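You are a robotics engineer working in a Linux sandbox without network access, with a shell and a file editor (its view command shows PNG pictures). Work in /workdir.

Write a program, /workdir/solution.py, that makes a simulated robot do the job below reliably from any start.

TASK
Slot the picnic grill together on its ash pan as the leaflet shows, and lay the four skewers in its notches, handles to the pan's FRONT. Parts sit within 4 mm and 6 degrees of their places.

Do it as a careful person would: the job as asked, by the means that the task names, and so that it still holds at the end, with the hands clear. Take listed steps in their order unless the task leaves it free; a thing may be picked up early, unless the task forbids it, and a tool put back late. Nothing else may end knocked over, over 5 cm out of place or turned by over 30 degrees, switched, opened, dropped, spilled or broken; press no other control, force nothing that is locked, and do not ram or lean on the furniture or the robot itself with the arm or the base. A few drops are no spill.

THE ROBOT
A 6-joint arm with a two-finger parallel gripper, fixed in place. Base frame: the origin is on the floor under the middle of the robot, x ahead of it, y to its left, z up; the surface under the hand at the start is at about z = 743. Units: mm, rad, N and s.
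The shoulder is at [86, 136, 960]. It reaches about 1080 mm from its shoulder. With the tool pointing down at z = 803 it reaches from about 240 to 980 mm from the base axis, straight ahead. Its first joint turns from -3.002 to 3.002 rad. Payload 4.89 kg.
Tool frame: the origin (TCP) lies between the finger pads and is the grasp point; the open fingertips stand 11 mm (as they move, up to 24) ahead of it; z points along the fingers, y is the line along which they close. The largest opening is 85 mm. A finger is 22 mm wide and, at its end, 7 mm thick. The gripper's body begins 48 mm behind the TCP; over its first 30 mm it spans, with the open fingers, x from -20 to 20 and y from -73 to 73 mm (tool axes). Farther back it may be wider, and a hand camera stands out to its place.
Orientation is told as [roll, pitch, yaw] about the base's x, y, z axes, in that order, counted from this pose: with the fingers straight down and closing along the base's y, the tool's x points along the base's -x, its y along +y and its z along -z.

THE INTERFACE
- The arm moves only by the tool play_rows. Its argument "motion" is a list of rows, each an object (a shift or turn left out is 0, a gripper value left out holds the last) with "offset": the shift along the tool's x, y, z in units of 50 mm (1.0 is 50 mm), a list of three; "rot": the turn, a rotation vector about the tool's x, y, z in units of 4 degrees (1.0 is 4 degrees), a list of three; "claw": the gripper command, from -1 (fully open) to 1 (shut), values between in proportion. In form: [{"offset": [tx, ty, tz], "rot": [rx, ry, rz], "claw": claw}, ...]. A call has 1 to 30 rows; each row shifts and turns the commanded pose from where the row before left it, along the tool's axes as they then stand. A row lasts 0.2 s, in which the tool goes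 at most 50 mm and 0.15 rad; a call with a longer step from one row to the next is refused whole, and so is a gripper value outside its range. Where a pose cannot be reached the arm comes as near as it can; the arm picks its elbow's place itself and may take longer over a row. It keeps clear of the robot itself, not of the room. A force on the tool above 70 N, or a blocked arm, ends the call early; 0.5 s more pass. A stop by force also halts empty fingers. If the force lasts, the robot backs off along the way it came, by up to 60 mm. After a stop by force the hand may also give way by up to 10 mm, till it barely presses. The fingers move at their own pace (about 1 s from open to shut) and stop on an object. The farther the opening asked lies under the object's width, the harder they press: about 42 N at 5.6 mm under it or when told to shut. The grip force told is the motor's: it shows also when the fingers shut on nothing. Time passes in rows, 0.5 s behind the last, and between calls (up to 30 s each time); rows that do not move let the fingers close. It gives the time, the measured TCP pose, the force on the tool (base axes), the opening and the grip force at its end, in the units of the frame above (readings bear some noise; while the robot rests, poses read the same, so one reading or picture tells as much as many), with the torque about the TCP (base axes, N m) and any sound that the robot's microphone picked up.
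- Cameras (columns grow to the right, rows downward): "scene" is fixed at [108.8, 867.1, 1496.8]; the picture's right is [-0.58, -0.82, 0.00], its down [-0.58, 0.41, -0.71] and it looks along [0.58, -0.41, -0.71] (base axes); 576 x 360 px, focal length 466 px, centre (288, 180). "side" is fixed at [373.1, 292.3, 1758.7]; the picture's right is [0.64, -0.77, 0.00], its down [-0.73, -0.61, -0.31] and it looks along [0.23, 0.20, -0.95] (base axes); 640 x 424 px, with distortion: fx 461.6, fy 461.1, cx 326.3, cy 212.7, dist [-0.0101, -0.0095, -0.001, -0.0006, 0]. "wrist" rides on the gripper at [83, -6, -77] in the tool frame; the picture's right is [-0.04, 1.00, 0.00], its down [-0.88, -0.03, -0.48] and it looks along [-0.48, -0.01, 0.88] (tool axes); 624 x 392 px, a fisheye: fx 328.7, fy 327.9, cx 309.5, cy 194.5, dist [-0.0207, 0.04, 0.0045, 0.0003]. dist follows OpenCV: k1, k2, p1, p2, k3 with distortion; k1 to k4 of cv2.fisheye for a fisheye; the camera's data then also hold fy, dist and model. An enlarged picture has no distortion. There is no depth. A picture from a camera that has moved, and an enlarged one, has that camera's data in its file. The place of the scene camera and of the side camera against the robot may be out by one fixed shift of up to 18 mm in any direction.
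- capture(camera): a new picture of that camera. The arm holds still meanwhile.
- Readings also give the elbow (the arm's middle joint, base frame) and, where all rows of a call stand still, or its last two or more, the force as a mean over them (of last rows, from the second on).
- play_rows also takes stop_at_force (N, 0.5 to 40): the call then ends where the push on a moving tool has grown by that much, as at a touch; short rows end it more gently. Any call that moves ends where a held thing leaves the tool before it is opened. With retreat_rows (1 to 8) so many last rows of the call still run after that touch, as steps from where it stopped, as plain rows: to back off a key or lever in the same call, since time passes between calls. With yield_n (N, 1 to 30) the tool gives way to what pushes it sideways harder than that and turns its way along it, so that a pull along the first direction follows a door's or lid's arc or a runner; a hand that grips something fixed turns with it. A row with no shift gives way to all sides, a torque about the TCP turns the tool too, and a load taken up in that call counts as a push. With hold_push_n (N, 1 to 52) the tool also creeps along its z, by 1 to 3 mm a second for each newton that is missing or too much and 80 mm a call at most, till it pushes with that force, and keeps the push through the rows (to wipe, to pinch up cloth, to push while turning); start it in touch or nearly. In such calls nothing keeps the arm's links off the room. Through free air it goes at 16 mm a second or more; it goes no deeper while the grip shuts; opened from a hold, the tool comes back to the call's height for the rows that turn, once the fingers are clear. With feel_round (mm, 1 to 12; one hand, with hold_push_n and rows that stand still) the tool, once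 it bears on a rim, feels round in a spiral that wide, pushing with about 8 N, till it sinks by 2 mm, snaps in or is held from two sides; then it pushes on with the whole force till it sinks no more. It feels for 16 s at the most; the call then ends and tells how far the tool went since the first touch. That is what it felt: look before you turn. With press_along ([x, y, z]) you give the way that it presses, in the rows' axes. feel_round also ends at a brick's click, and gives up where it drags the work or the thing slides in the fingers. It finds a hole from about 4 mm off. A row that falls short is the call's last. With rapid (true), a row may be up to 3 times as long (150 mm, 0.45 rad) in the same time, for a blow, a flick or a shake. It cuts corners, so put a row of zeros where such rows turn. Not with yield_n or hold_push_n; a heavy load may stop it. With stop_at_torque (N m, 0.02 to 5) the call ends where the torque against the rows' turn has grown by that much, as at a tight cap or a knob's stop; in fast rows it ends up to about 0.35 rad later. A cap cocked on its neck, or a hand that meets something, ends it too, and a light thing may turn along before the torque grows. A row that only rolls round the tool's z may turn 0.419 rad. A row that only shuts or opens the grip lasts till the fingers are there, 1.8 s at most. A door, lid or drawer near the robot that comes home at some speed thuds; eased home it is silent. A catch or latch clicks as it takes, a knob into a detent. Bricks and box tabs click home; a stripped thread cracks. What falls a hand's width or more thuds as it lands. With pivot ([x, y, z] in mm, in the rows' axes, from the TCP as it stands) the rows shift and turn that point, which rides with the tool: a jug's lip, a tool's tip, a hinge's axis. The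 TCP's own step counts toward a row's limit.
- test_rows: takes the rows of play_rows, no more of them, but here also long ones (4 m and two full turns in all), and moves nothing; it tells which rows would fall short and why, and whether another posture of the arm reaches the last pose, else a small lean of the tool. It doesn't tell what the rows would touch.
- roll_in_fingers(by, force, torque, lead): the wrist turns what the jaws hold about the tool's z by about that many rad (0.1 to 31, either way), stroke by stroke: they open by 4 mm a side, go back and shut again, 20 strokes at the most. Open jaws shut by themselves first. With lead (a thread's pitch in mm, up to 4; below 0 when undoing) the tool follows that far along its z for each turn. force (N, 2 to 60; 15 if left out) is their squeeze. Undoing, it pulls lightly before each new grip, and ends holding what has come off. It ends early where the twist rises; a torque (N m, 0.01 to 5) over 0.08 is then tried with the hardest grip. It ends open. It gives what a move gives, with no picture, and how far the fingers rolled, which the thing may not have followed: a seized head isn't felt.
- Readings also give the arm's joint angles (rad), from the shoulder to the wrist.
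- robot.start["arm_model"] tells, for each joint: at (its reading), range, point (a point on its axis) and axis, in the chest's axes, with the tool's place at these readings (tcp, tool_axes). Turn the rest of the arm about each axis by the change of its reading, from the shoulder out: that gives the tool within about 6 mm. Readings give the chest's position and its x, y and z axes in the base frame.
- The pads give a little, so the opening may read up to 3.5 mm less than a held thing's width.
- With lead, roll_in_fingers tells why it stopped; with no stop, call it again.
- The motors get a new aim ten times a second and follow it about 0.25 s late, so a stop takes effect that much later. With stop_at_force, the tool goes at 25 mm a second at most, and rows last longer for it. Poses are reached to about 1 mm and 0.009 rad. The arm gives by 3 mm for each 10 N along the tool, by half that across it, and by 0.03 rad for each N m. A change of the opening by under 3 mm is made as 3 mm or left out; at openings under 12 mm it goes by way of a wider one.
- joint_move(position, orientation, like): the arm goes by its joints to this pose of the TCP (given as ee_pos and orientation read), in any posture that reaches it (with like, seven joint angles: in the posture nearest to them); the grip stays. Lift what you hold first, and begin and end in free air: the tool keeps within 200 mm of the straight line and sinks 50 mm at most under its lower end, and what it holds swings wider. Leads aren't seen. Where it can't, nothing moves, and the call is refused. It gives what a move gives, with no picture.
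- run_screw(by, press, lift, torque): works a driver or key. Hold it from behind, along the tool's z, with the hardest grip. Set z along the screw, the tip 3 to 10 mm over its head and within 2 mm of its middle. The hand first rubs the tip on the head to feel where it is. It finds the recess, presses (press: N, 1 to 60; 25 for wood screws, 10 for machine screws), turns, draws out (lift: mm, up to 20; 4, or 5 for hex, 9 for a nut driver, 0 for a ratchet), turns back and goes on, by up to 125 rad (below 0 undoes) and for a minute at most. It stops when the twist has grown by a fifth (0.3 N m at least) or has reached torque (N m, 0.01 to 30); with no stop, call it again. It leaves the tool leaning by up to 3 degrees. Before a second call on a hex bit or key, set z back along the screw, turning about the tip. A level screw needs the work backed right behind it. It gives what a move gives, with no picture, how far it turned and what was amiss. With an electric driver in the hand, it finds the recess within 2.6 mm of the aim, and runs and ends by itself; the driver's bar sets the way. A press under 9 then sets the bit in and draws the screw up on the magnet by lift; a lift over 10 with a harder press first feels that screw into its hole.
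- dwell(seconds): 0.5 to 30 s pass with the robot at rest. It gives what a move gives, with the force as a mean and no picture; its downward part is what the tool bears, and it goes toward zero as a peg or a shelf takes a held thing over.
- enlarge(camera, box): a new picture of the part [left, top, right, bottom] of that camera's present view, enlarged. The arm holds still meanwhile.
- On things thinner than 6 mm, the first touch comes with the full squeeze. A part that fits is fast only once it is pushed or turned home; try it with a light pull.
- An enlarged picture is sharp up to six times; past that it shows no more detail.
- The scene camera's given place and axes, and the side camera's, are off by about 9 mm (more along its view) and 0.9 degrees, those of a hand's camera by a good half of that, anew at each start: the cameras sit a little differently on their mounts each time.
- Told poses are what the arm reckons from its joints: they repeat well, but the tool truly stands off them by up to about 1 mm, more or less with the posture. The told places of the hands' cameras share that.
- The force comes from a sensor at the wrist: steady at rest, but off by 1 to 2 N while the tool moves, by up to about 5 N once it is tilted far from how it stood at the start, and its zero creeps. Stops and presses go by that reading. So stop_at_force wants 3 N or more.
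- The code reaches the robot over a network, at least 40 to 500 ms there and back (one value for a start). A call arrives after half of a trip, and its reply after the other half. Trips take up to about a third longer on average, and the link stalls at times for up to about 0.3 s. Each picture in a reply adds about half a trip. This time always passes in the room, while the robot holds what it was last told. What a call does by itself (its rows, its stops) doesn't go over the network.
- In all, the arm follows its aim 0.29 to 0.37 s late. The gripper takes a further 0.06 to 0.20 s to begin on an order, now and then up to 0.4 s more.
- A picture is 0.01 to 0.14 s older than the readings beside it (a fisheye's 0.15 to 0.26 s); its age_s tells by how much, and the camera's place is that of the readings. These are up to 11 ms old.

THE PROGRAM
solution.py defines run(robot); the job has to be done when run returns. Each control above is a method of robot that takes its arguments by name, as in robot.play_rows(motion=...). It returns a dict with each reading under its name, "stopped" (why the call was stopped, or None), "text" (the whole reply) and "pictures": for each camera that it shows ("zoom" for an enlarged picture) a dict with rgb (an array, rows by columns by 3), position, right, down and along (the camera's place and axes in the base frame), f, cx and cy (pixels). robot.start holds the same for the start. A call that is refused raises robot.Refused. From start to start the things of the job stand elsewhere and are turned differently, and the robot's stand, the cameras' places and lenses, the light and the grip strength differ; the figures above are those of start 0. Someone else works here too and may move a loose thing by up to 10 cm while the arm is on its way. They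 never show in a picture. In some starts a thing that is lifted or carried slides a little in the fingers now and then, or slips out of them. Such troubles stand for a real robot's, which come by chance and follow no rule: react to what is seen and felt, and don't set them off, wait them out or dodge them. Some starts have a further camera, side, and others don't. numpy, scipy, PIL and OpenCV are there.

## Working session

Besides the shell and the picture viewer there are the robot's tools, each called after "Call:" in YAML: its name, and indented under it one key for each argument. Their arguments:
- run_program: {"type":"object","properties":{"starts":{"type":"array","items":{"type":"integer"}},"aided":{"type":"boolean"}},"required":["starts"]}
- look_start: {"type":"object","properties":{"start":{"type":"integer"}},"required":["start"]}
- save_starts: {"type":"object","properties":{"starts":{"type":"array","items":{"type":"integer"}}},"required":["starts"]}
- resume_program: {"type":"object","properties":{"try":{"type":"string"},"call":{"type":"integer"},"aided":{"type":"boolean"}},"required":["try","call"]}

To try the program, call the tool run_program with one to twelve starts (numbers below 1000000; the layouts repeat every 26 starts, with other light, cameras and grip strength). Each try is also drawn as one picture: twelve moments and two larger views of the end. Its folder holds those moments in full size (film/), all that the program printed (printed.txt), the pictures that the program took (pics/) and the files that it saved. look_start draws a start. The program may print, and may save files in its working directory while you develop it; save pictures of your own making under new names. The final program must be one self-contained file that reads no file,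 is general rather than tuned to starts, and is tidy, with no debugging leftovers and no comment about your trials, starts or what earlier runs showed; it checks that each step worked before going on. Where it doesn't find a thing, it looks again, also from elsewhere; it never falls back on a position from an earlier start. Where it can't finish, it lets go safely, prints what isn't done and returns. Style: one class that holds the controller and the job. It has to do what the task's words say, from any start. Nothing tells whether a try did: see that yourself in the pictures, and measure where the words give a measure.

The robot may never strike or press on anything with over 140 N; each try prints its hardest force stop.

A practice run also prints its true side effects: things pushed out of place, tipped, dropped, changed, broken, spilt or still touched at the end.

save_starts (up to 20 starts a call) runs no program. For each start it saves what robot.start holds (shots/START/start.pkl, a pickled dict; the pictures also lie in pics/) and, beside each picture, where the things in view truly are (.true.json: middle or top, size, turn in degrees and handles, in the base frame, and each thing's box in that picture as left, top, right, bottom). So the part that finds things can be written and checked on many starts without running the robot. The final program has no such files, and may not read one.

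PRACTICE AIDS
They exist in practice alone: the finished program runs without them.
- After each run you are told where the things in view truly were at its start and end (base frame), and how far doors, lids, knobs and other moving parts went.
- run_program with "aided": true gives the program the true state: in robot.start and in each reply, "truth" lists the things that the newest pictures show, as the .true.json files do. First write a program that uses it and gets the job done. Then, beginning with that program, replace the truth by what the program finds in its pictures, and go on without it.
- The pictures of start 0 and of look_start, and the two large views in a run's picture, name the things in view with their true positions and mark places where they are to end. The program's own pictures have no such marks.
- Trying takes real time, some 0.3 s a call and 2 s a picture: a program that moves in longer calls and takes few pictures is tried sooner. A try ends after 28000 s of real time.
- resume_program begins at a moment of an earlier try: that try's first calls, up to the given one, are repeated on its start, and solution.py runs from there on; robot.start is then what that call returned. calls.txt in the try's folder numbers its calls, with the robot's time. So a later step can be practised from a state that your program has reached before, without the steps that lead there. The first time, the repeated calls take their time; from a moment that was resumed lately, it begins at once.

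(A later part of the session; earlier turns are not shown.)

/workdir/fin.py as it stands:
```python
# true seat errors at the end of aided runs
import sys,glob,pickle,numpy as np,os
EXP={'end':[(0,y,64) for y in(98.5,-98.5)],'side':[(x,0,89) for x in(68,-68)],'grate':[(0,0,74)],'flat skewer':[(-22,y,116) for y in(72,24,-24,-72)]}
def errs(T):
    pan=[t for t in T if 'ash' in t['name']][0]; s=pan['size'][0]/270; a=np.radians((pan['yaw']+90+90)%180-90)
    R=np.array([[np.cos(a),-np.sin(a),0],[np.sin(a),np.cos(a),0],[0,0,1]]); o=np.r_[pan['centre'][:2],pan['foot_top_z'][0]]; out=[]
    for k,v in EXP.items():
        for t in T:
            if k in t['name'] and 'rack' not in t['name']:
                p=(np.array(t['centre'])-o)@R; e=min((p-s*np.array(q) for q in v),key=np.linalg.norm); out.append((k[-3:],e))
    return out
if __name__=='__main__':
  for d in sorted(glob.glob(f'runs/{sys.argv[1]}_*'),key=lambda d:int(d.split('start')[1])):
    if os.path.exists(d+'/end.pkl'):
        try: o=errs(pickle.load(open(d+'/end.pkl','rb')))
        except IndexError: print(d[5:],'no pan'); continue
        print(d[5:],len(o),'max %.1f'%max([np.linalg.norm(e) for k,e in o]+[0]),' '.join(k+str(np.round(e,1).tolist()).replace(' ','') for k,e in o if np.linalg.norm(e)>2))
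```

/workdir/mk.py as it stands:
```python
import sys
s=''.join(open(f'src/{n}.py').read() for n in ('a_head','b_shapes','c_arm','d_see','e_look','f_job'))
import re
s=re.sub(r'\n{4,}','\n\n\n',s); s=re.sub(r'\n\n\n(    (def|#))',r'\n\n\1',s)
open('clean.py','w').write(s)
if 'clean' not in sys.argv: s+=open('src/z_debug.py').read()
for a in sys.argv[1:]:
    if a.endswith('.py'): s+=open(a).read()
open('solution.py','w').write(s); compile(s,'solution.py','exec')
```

```bash
cd /workdir && ls && python3 mk.py && wc -l clean.py solution.py && awk 'length>120' clean.py && cat s.sh && cat chk.py
```

```text
a.txt
b.txt
base.py
before.py
chk.py
clean.py
ds.py
ed.py
fallen.pkl
fin.py
final_v1.py
h.py
m1.py
m2.py
m3.py
mk.py
mkexp.py
mkr.py
mkx.py
mont.py
pics
r.py
rect.py
runs
s.sh
sd.py
shots
sm.py
solution.py
src
src_ctx2
src_ctx3
src_ctx4
src_ctx6a
src_ctx8a
src_ctx9a
start0
t1.py
t10.py
t11.py
t12.py
t13.py
t14.py
t15.py
t16.py
t17.py
t18.py
t19.py
t2.py
t20.py
t21.py
t22.py
t23.py
t24.py
t25.py
t26.py
t27.py
t28.py
t29.py
t3.py
t30.py
t4.py
t5.py
t6.py
t7.py
t8.py
t9.py
tr.py
v.py
v2.py
x_drop.py
x_late.py
x_rack.py
x_resume.py
x_short.py
zm.py
  1495 clean.py
  1580 solution.py
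  3075 total
date; N=$(ls runs | tail -1 | cut -c1-3); python3 fin.py $N | cut -c1-150; for f in runs/${N}_*/log.txt; do grep -H "False\|!!\|STOP\|NONE\|draw_rack\|drag\|lost" $f | grep -v "row 1[0-9]: the held" | head -12 | cut -c15-150; echo -n "$(grep -H ease_out $f | wc -l | grep -v ^0)"; grep -H ease_out $f | tail -1 | cut -c14-220; done
# seat errors from the "truly, at the end" numbers: start, pan x y z yaw, then end side end side grate 4 skewers as x y z
import sys,numpy as np
EXP={'e':[(0,y,46) for y in(98.5,-98.5)],'s':[(x,0,71) for x in(68,-68)],'g':[(0,0,56)],'k':[(-22,y,98) for y in(72,24,-24,-72)]}
for l in sys.stdin:
    v=np.array(l.split(),float); o=v[1:4]; a=np.radians((v[4]+180)%180-90); P=(v[5:].reshape(-1,3)-o)@np.array([[np.cos(a),-np.sin(a),0],[np.sin(a),np.cos(a),0],[0,0,1]])
    Q=np.array([min(EXP[k],key=lambda q:np.linalg.norm(p-q)) for k,p in zip('esesgkkkk',P)]); s=(P*Q).sum()/(Q*Q).sum(); E=P-s*Q; n=np.linalg.norm(E,axis=1)
    print(int(v[0]),'seats',len({tuple(q) for q in Q}),'scale %.3f max %.1f'%(s,n.max()),'esesgkkkk'[n.argmax()],E[n.argmax()].round(1))
```

```bash
cd /workdir && sed -n 1,420p clean.py
```

```text
"""Slots the picnic grill together on its ash pan and lays the four skewers in its notches."""
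from collections import namedtuple
from itertools import product
from types import SimpleNamespace

import cv2
import numpy as np
from scipy.spatial.transform import Rotation

X, Y, Z = np.eye(3)
FLAT = X + Y
STEPS = np.arange(-5, 6)
HEADROOM = 160.0
BOARD = 8.5
DOWN = np.diag([-1.0, 1.0, -1.0])
HALF_TURN = np.diag([-1.0, -1.0, 1.0, 1.0])
BACK = np.array([[1, 0, 0, 0], [0, 1, 0, 0], [0, 0, 1, -55], [0, 0, 0, 1.0]])
FREE = [0.1, 0.1, 0.1, 10, 10, 10]
ON_TABLE = [0.0002, 0.0002, 0.1, 10, 10, 0.2]
AROUND = (-20, -170, 290), (-190, 0, 300), (0, 120, 310)
RED, BLACK, BROWN, GREY, WOOD = range(5)
Thing = type("Thing", (SimpleNamespace,), {"__eq__": object.__eq__, "__hash__": object.__hash__})

# A way to hold a thing. The grip is the tool's pose in the thing's frame. The hand comes in as if the thing
# were at the entry, and holds it once it is at the pose.
Way = namedtuple("Way", "cost grip width opening entry pose")


def unit(v):
    return v / (np.linalg.norm(v, axis=-1, keepdims=True) + 1e-12)


def turn(vector):
    return Rotation.from_rotvec(vector).as_matrix()


def twist(T):
    return Rotation.from_matrix(T[:3, :3]).as_rotvec()


def frame(R=np.eye(3), p=(0, 0, 0)):
    T = np.eye(4)
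    T[:3, :3], T[:3, 3] = R, p
    return T


def inv(T):
    return frame(T[:3, :3].T, -T[:3, :3].T @ T[:3, 3])


def at(T, points):
    return np.asarray(points, float) @ T[:3, :3].T + T[:3, 3]


def shifted(T, by):
    return frame(T[:3, :3], T[:3, 3] + by)


def angle(A, B):
    return float(np.arccos(np.clip((np.trace(A[:3, :3].T @ B[:3, :3]) - 1) / 2, -1, 1)))


def corners(box):
    return np.array(list(product(*box)), float)


def gaps(points, boxes):
    """How far each point is from the nearest of the boxes; below zero inside one."""
    low, high = np.array(boxes, np.float32).T[..., None].copy()
    points = points.T[:, None].astype(np.float32, order="C")
    beyond = np.maximum(low - points, points - high)
    return (np.sqrt((np.maximum(beyond, 0) ** 2).sum(0)) + np.minimum(beyond.max(0), 0)).min(0)


def mirrored(half):
    return half + [(-u, v) for u, v in half[::-1]]


def oblong(u0, u1, v0, v1):
    return [(u0, v0), (u1, v0), (u1, v1), (u0, v1)]


def hole(u, v):
    return oblong(u - 4, u + 4, v - 4, v + 4)[::-1]


def sheet(loops, up, level, thickness, colour, radius=0.0, brighter=0, step=5.0):
    """Samples of the edges of a sheet that lies along x and up; its stuff is to the left of each loop.

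    A row holds: point, tangent, outward direction, half the thickness as a vector, the edge's
    radius, its colour, and whether the picture has to get brighter outward.
    """
    through, rows = Y + Z - up, []
    for loop in loops:
        points = [u * X + v * up + level * through for u, v in loop]
        for a, b in zip(points, points[1:] + points[:1]):
            along, n = unit(b - a), max(1, int(np.linalg.norm(b - a) / step))
            outward = (along @ up) * X - (along @ X) * up
            rows += [[*(a + (i + 0.5) / n * (b - a)), *along, *outward, *through * thickness / 2,
                      radius, colour, brighter] for i in range(n)]
    return rows


def about(point, vector):
    """The turn about a point by a rotation vector."""
    return frame(turn(vector), point - turn(vector) @ point)


def moves(jogs, point=np.zeros(3)):
    """The moves that turn about the point by the first three numbers of each jog, and shift by the last three."""
    T = np.tile(np.eye(4), (len(jogs), 1, 1))
    T[:, :3, :3] = turn(jogs[:, :3])
    T[:, :3, 3] = jogs[:, 3:] + point - T[:, :3, :3] @ point
    return T


def shape(name, edges, faces, boxes, twin=None, lookalikes=()):
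    """A kind of thing: its edges, spots of known colour, the boxes that it fills, the axis of the half turn
    that leaves it the same, and the moves that leave it looking nearly the same."""
    edges, boxes = np.array(edges), np.array(boxes, float)
    bounds = np.stack([boxes[:, :, 0].min(0), boxes[:, :, 1].max(0)], 1)
    cloud = np.vstack([corners([np.linspace(a, b, int((b - a) / 5) + 2) for a, b in box]) for box in boxes])
    return Thing(name=name, edges=edges, faces=np.array(faces, float), boxes=boxes, cloud=cloud,
                 corners=corners(bounds), middle=bounds.mean(1), lookalikes=lookalikes,
                 twins=[np.eye(4)] + ([] if twin is None else [frame(turn(twin * np.pi))]))


# The kit as the leaflet draws it, in mm. Its true size is measured as one common scale.
PAN = shape("ash pan",
            sheet([oblong(-87.7, 87.7, -132.7, 132.7), oblong(-89.3, 89.3, -134.3, 134.3)[::-1]],
                  Y, 12, 0, GREY, brighter=1, step=9)
            + sheet([oblong(-84.3, 84.3, -129.3, 129.3)[::-1]], Y, 4, 0, GREY, brighter=1, step=20)
            + [row for y in (-105, 105) for row in
               sheet([oblong(52, 78.4, 4, 36), oblong(-78.4, -52, 4, 36)], Z, y, 9, GREY, brighter=1)],
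            [(x, y, 4, GREY) for x in (-70, 0, 70) for y in (-120, -60, 0, 60, 120)],
            [[(-90, 90), (-135, 135), (0, 4)]]
            + [[x, (-135, 135), (0, 12)] for x in ((-90, -87), (87, 90))]
            + [[(-90, 90), y, (0, 12)] for y in ((-135, -132), (132, 135))]
            + [[x, (y - 4.5, y + 4.5), (0, 36)] for x in ((-78.4, -52), (52, 78.4)) for y in (-105, 105)], Z)
END = shape("end plate",
            sheet([mirrored([(31, 41), (46, 0), (72, 0), (75, 4), (75, 41), (85, 41), (85, 114), (82, 120), (73.5, 120),
                             (70, 114), (70, 85), (66, 85), (66, 114), (62.5, 120)])]
                  + [hole(x, 98.5) for x in (-20, 0, 20)], Z, 0, 2, BLACK, brighter=1)
            + sheet([oblong(-50, 50, -14, -1.2)], Y, 55, 0, GREY),
            [(x, 0, z, BLACK) for x in (-77, -55, -33, 33, 55, 77) for z in (62, 80, 108)]
            + [(x, 0, 33, BLACK) for x in (-65, -45, 45, 65)],
            [[(-85, 85), (-1, 1), (40, 120)], [(-75, -38), (-1, 1), (0, 40)], [(38, 75), (-1, 1), (0, 40)],
             [(-50, 50), (-14, -1), (53, 55)]],
            None, [HALF_TURN] + [about(120 * Z, tip * X) for tip in (-0.1, 0.1)])
SIDE = shape("side plate",
             sheet([mirrored([(99.5, 0), (103.5, 6), (103.5, 35), (106.5, 35), (106.5, 6), (110.5, 0), (119, 0),
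                              (122, 6), (122, 64), (119, 70), (79.5, 70), (76.5, 61), (67.5, 61), (64.5, 70),
                              (31.5, 70), (28.5, 61), (19.5, 61), (16.5, 70)])]
                   + [hole(x, 20) for x in range(-72, 73, 24)], Z, 0, 2, RED),
             [(x, 0, z, RED) for x in (-115, -88, -60, -36, -12, 12, 36, 60, 88, 115) for z in (30, 52)],
             [[(-122, 122), (-1, 1), (0, 70)]], Z, [about(70 * Z, tip * X) for tip in (-0.2, -0.1, 0.1, 0.2)])
GRATE = shape("grate",
              sheet([oblong(-102, 102, -65, 65)]
                    + [oblong(x - 3, x + 3, -48, 48)[::-1] for x in (-90, -72, -54, -36, 36, 54, 72, 90)],
                    Y, 1, 2, GREY, step=8)
              + sheet([oblong(-20, 20, 2, 30)], Z, 0, 4, BLACK, step=8),
              [(x, y, 2, GREY) for x in (-97, -63, -25, 25, 63, 97) for y in (-56, 0, 56)],
              [[(-102, 102), (-65, 65), (0, 2)], [(-20, 20), (-2, 2), (2, 30)]],
              Z, [frame(p=shift) for shift in (-5 * Y, 5 * Y, -18 * X, 18 * X)]
              + [about(k * 96 * X, -k * 0.28 * Y) for k in (-1, 1)])
SKEWER = shape("skewer",
               [row for row in sheet([oblong(-122, -70, -0.1, 0.1)], Y, 0, 0, BROWN, radius=7, step=2.5) if row[3]]
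               + [row for row in sheet([oblong(-126, -66, -4, 4)], Y, 0, 9, BROWN, step=1.3) if row[4]]
               + [row for row in sheet([[(-66, -4), (114, -4), (126, -1), (126, 1), (114, 4), (-66, 4)]], Y, 0, 2, GREY)
                  if row[0] > -66],
               [(x, 0, 0, BROWN) for x in range(-123, -67, 3)] + [(x, 0, 0, GREY) for x in range(-62, 124, 8)],
               [[(-126, -66), (-7, 7), (-7, 7)], [(-66, 126), (-4, 4), (-1, 1)]],
               X, [about(-96 * X, vector) for vector in (-0.07 * Y, 0.07 * Y, *np.outer((-1, 1, 2), X) * np.pi / 4)]
               + [frame(p=shift) for shift in (-5 * X, 5 * X)])
BLOCKS = [[(x - 12, x + 12), (y - 12.5, y + 12.5), (8, 33)] for x in (-60, 60) for y in (-97.5, -32.5, 32.5, 97.5)]
RACK = shape("plate rack",
             sheet([oblong(-150, 150, -140, 140)], Y, 4, 8, WOOD, step=8)
             + sheet([oblong(*x, *y) for x, y, _ in BLOCKS], Y, 18, 20, WOOD, step=12),
             [(x, y, 8, WOOD) for x in (-140, -90, 0, 90, 140) for y in (-130, -65, 0, 65, 130)],
             [[(-150, 150), (-140, 140), (4, 8)]] + BLOCKS, Z, [frame(p=shift) for shift in (-65 * Y, 65 * Y)])

# The leaflet's steps: where the parts of each kind sit on the pan, whose x runs from its FRONT to its back.
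SEATS = {END: [frame(p=(0, 105, 4)), HALF_TURN @ frame(p=(0, 105, 4))],
         SIDE: [frame(turn(Z * np.pi / 2), (x, 0, 54)) for x in (68, -68)],
         GRATE: [frame(turn(Z * np.pi / 2), (0, 0, 59))],
         SKEWER: [frame(p=(-22, y, 116)) for y in (72, 24, -24, -72)]}
RISE = {END: 50, SIDE: 88, GRATE: 85, SKEWER: 35}
COUNT = {PAN: 1, **{kind: len(seats) for kind, seats in SEATS.items()}}
CONVINCING = {PAN: 0.42, RACK: 0.25, END: 0.42, SIDE: 0.42, GRATE: 0.55, SKEWER: 0.52}


def camera_frame(picture):
    axes = np.stack([picture["right"], picture["down"], picture["along"]], 1)
    return frame(Rotation.from_matrix(axes).as_matrix(), picture["position"])


def pixels(picture, points):
    """Where points, given in the camera's axes, lie in its picture."""
    flat = points[:, :2] / np.maximum(points[:, 2:], 1.0)
    if picture.get("model") == "fisheye":
        r = np.linalg.norm(flat, axis=1, keepdims=True) + 1e-12
        flat = flat / r * np.arctan(r) * np.polyval([*picture["dist"][::-1], 1], np.arctan(r) ** 2)
    return flat * [picture["f"], picture.get("fy", picture["f"])] + [picture["cx"], picture["cy"]]


def hue(colours):
    """The typical ratio of each channel of these colours to their green."""
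    return np.median((colours + 1.0) / (colours[:, 1:2] + 1.0), 0)


def fingertips(opening):
    """How far the fingertips stand ahead of the TCP."""
    return 24 - 13 * (max(opening, 0) / 85) ** 2.3


def paired(boxes):
    return boxes + [[x, (-y[1], -y[0]), z] for x, y, z in boxes]


def gripper_boxes(opening):
    """The boxes that the gripper fills, in the tool frame."""
    y, tip = opening / 2, fingertips(opening)
    finger = [[(-11, 11), (y, y + 7), (tip - 38, tip)], [(-8, 8), (y + 7, y + 13), (tip - 38, tip - 6)],
              [(-15, 15), (y + 3, y + 36), (tip - 54, tip - 38)], [(-18, 18), (y / 2 + 4, y / 2 + 53), (-48, tip - 54)]]
    return paired(finger) + [[(-20, 20), (-66 - y / 6, 66 + y / 6), (-78, -48)], [(-40, 40), (-60, 60), (-100, -72)],
                             [(-42, 42), (-42, 42), (-290, -100)], [(40, 115), (-36, 36), (-115, -62)]]


def outline(opening):
    """The outermost points of the gripper, in the tool frame."""
    return np.vstack([corners(box) for box in gripper_boxes(opening)])


def lean(pose):
    """How far a plate in this pose has tipped about its bottom edge, or a skewer about its length."""
    return np.arctan2(pose[2, 1], pose[2, 2])


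def handy(tool):
    """Whether the hand points steeply enough down, and the wrist stays away from the back of the table."""
    return tool[2, 2] < -0.5 and tool[0, 2] > -0.55


def release(way):
    """How far the fingers open to let go of a grip."""
    return min(way.opening, way.width + 20)


def cramp(room):
    """The cost of working with this little room."""
    return max(0.0, 4 - room) ** 2 / 6


class Grill:
    """The controller of the arm and the job itself."""

    def __init__(self, robot):
        self.robot = robot
        self.read(robot.start)
        self.aim = self.home = self.tool
        self.opening = 85
        self.lenses = robot.start["pictures"]
        self.mount = inv(self.tool) @ camera_frame(self.lenses["wrist"])
        self.camera_error = {camera: np.eye(4) for camera in self.lenses}
        self.tint, self.watchers = {}, []
        self.chance = np.random.default_rng(0)
        self.scale, self.table, self.right_end = 1.0, 743.0, -np.inf
        self.things, self.last_seen, self.fallen, self.tried, self.bare = [], {}, set(), [], []
        self.unladen, self.drawn, self.vain_searches = np.zeros((2, 3)), 0.0, 0
        self.pan = self.rack = self.held = self.grip = None
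        model = robot.start["arm_model"]
        points, axes = np.array(model["point"]), np.array(model["axis"])
        self.shoulder = points[0] + robot.start["chest position"]
        self.hand_length = np.linalg.norm(model["tcp"] - points[6]) + abs((points[6] - points[5]) @ axes[6])
        self.wrist_length = abs((points[6] - points[5]) @ axes[5])
        self.arm_offset = (points[6] - points[0]) @ axes[1]
        self.arm_length = sum(np.linalg.norm(np.cross(points[b] - points[a], axes[1])) for a, b in ((1, 3), (3, 4)))
        self.roll_range = model["range"][6][1]

    # ------------------------------------------------------------------ the arm

    def read(self, reply):
        self.tool = frame(Rotation.from_euler("xyz", reply["orientation"]).as_matrix() @ DOWN, reply["ee_pos"])
        self.width, self.elbow = reply["width"], np.array(reply["elbow"])
        self.wrench = np.array([reply.get("mean force", reply["wrist_force"]), reply["moment"]])
        return reply

    def wrist(self, p, z):
        """For a TCP and a finger direction: the reach left over, and the tool's x at zero roll."""
        w = p - self.hand_length * z - self.shoulder
        swing = np.arctan2(w[1], w[0]) - np.arcsin(min(1.0, self.arm_offset / np.hypot(w[0], w[1])))
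        across = np.array([-np.sin(swing), np.cos(swing), 0.0])
        out = unit(np.array([-z[2] * across[1], z[2] * across[0], z[0] * across[1] - z[1] * across[0]]))
        stretch = np.linalg.norm(w - self.wrist_length * out - self.arm_offset * across)
        return min(self.arm_length - stretch, np.hypot(w[0], w[1]) - 260, w[1] - self.right_end), -out

    def posture(self, T):
        """The reach left over at this tool pose, and the angle of the last joint."""
        spare, x = self.wrist(T[:3, 3], T[:3, 2])
        return spare, np.arctan2(-x @ T[:3, 1], x @ T[:3, 0])

    def spare(self, *poses):
        """The least reach left over at these tool poses; below zero where one can't be reached."""
        return min(left if abs(roll) < self.roll_range - 0.08 else -99 for left, roll in map(self.posture, poses))

    def bulk(self):
        """The outermost points of the hand and of what it holds, in the tool frame."""
        load = [at(inv(self.grip), self.scale * self.held.kind.corners)] if self.held else []
        return np.vstack([outline(self.opening)] + load)

    def play(self, poses, **options):
        """Sends the tool through these poses. Tells whether it got through unstopped."""
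        for first in range(0, len(poses), 30):
            part, start = poses[first:first + 30], self.aim
            steps = [inv(before) @ pose for before, pose in zip([start] + part, part)]
            rows = [{"offset": (step[:3, 3] / 50).tolist(), "rot": (np.degrees(twist(step)) / 4).tolist(),
                     "claw": 1 - 2 * self.opening / 85} for step in steps]
            reply = self.read(self.robot.play_rows(motion=rows, **options))
            self.aim = part[-1]
            if self.held:
                self.held.pose = self.tool @ inv(self.grip)
                if self.width < 0.8 or "left the tool" in reply["text"]:
                    self.held = None
            if "row's line" in reply["text"]:
                way = unit((part[-1] - start)[:3, 3])
                self.aim = shifted(part[-1], way * (way @ (self.tool - part[-1])[:3, 3]))
                return False
            if reply["stopped"] or "short" in reply["text"]:
                self.aim = self.tool
                return False
        return True

    def line(self, goal, step=25.0, **options):
        """Moves straight to a nearby pose."""
        start = self.aim
        way, swing = (goal - start)[:3, 3], twist(inv(start) @ goal)
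        n = int(max(np.linalg.norm(way) / step, np.linalg.norm(swing) / 0.1)) + 1
        poses = [frame(start[:3, :3] @ turn(swing * i / n), start[:3, 3] + way * i / n) for i in range(1, n + 1)]
        return self.play(poses + poses[-1:], **options)

    def feel(self, goal, force=8):
        """Moves slowly to a pose, stopping at a touch."""
        return self.line(goal, step=5, stop_at_force=force)

    def between(self, start, goal, share, point):
        """A pose in reach, at or near the point, turned part way from start to goal as the last joint allows."""
        z = unit((1 - share) * start[:3, 2] + share * goal[:3, 2])
        for _ in range(4):
            spare, x = self.wrist(point, z)
            outward = (point - self.hand_length * z - self.shoulder) * FLAT
            if spare >= 2 or np.linalg.norm(outward) < 400:
                break
            point = point - unit(outward) * (2.1 - spare)
        x = turn(z * ((1 - share) * self.posture(start)[1] + share * self.posture(goal)[1])) @ x
        return frame(np.stack([x, np.cross(z, x), z], 1), point)

    def travel(self, goal, extra=0):
        """Moves up, across above all the things, and down to the goal. Tells whether it got there.

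        Only an empty hand crosses without feeling its way. A load that touches something then is carried higher.
        """
        start = self.aim = self.tool
        a, b, bulk = start[:3, 3], goal[:3, 3], self.bulk()
        lowest = min((bulk @ self.between(start, goal, t, a + t * (b - a))[2, :3]).min() for t in np.linspace(0, 1, 9))
        up, over = (np.r_[p[:2], max(p[2], self.table + HEADROOM + extra - lowest)] for p in (a, b))
        swing = abs(self.posture(goal)[1] - self.posture(start)[1]) + 2.5 * np.linalg.norm((goal - start)[:3, 2])
        for p, q, u, v in ((a, up, 0, 0), (up, over, 0, 1), (over, b, 1, 1)):
            n = int(max(np.linalg.norm(q - p) / 5, (v - u) * swing / 0.04, v - u))
            path = [self.between(start, goal, u + t * (v - u), p + t * (q - p)) for t in np.linspace(0, 1, n + 1)[1:]]
            if u == v or self.held:
                if not self.play(path + path[-1:] * 2 * v, stop_at_force=10 if u == v else 6):
                    return u != v and bool(self.held) and extra < 200 and self.travel(goal, extra + 80)
                continue
            poses = [self.aim]
            for pose, following in zip(path, path[1:]):
                if np.linalg.norm((following - poses[-1])[:3, 3]) > 45 or angle(following, poses[-1]) > 0.14:
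                    poses.append(pose)
            if not self.play(poses[1:] + path[-1:] * 4):
                return False
        return True

    def fingers(self, opening):
        if opening != self.opening:
            self.opening = opening
            self.play([self.aim])

    def strain(self, seconds=0.5):
        """The force and the moment on the resting hand, less those that it bore before it gripped."""
        if self.read(self.robot.dwell(seconds=seconds))["stopped"]:
            self.aim = self.tool
        return self.wrench - self.unladen

    # ------------------------------------------------------------------ pictures

    def develop(self, picture, camera="wrist"):
        """Makes a view of a picture: its colours, its edges, and what the gripper hides of it."""
        view = SimpleNamespace(lens=picture, camera=camera, told=camera_frame(picture), distances={})
        view.K = np.array([[picture["f"], 0, picture["cx"]], [0, picture["f"], picture["cy"]], [0, 0, 1]])
        rgb = cv2.GaussianBlur(picture["rgb"].astype(np.float32), (0, 0), 0.9)
        light = rgb.mean(2)
        white = np.percentile(light, 80)
        if camera not in self.tint:
            self.tint[camera] = hue(rgb[light > np.median(light)])
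        r, g, b = np.moveaxis(rgb / self.tint[camera], 2, 0)
        view.colours = np.stack([(r > 1.38 * g + 2) & (r - g > 0.55 * (r - b)),
                                 (light < 0.45 * white) & (r < 1.35 * g + 4),
                                 (light < 0.7 * white) & (r > 1.14 * g) & (r < 1.9 * g),
                                 (r < 1.15 * g + 2) & (b > 0.8 * g - 4),
                                 (light > 0.35 * white) & (r > 1.4 * b) & (g > 1.2 * b)]).astype(np.uint8)
        dx, dy = (cv2.Sobel(rgb, cv2.CV_32F, 1 - k, k, scale=1 / 8) for k in (0, 1))
        view.slopes = np.dstack([(dx * dx).sum(2), (dx * dy).sum(2), (dy * dy).sum(2), light])
        view.grain = max(float(np.sqrt(np.percentile(view.slopes[..., 0] + view.slopes[..., 2], 35))), 1.0)
        view.hidden = np.ones(light.shape, np.uint8)
        view.hidden[3:-3, 3:-3] = 0
        self.paint(view, view.hidden, self.tool, np.array(gripper_boxes(self.width)) + [-1.5, 1.5])
        view.taken = np.zeros_like(view.hidden)
        return view

    def paint(self, view, mask, pose, boxes):
        """Marks in the mask where boxes in this pose lie in the view."""
```

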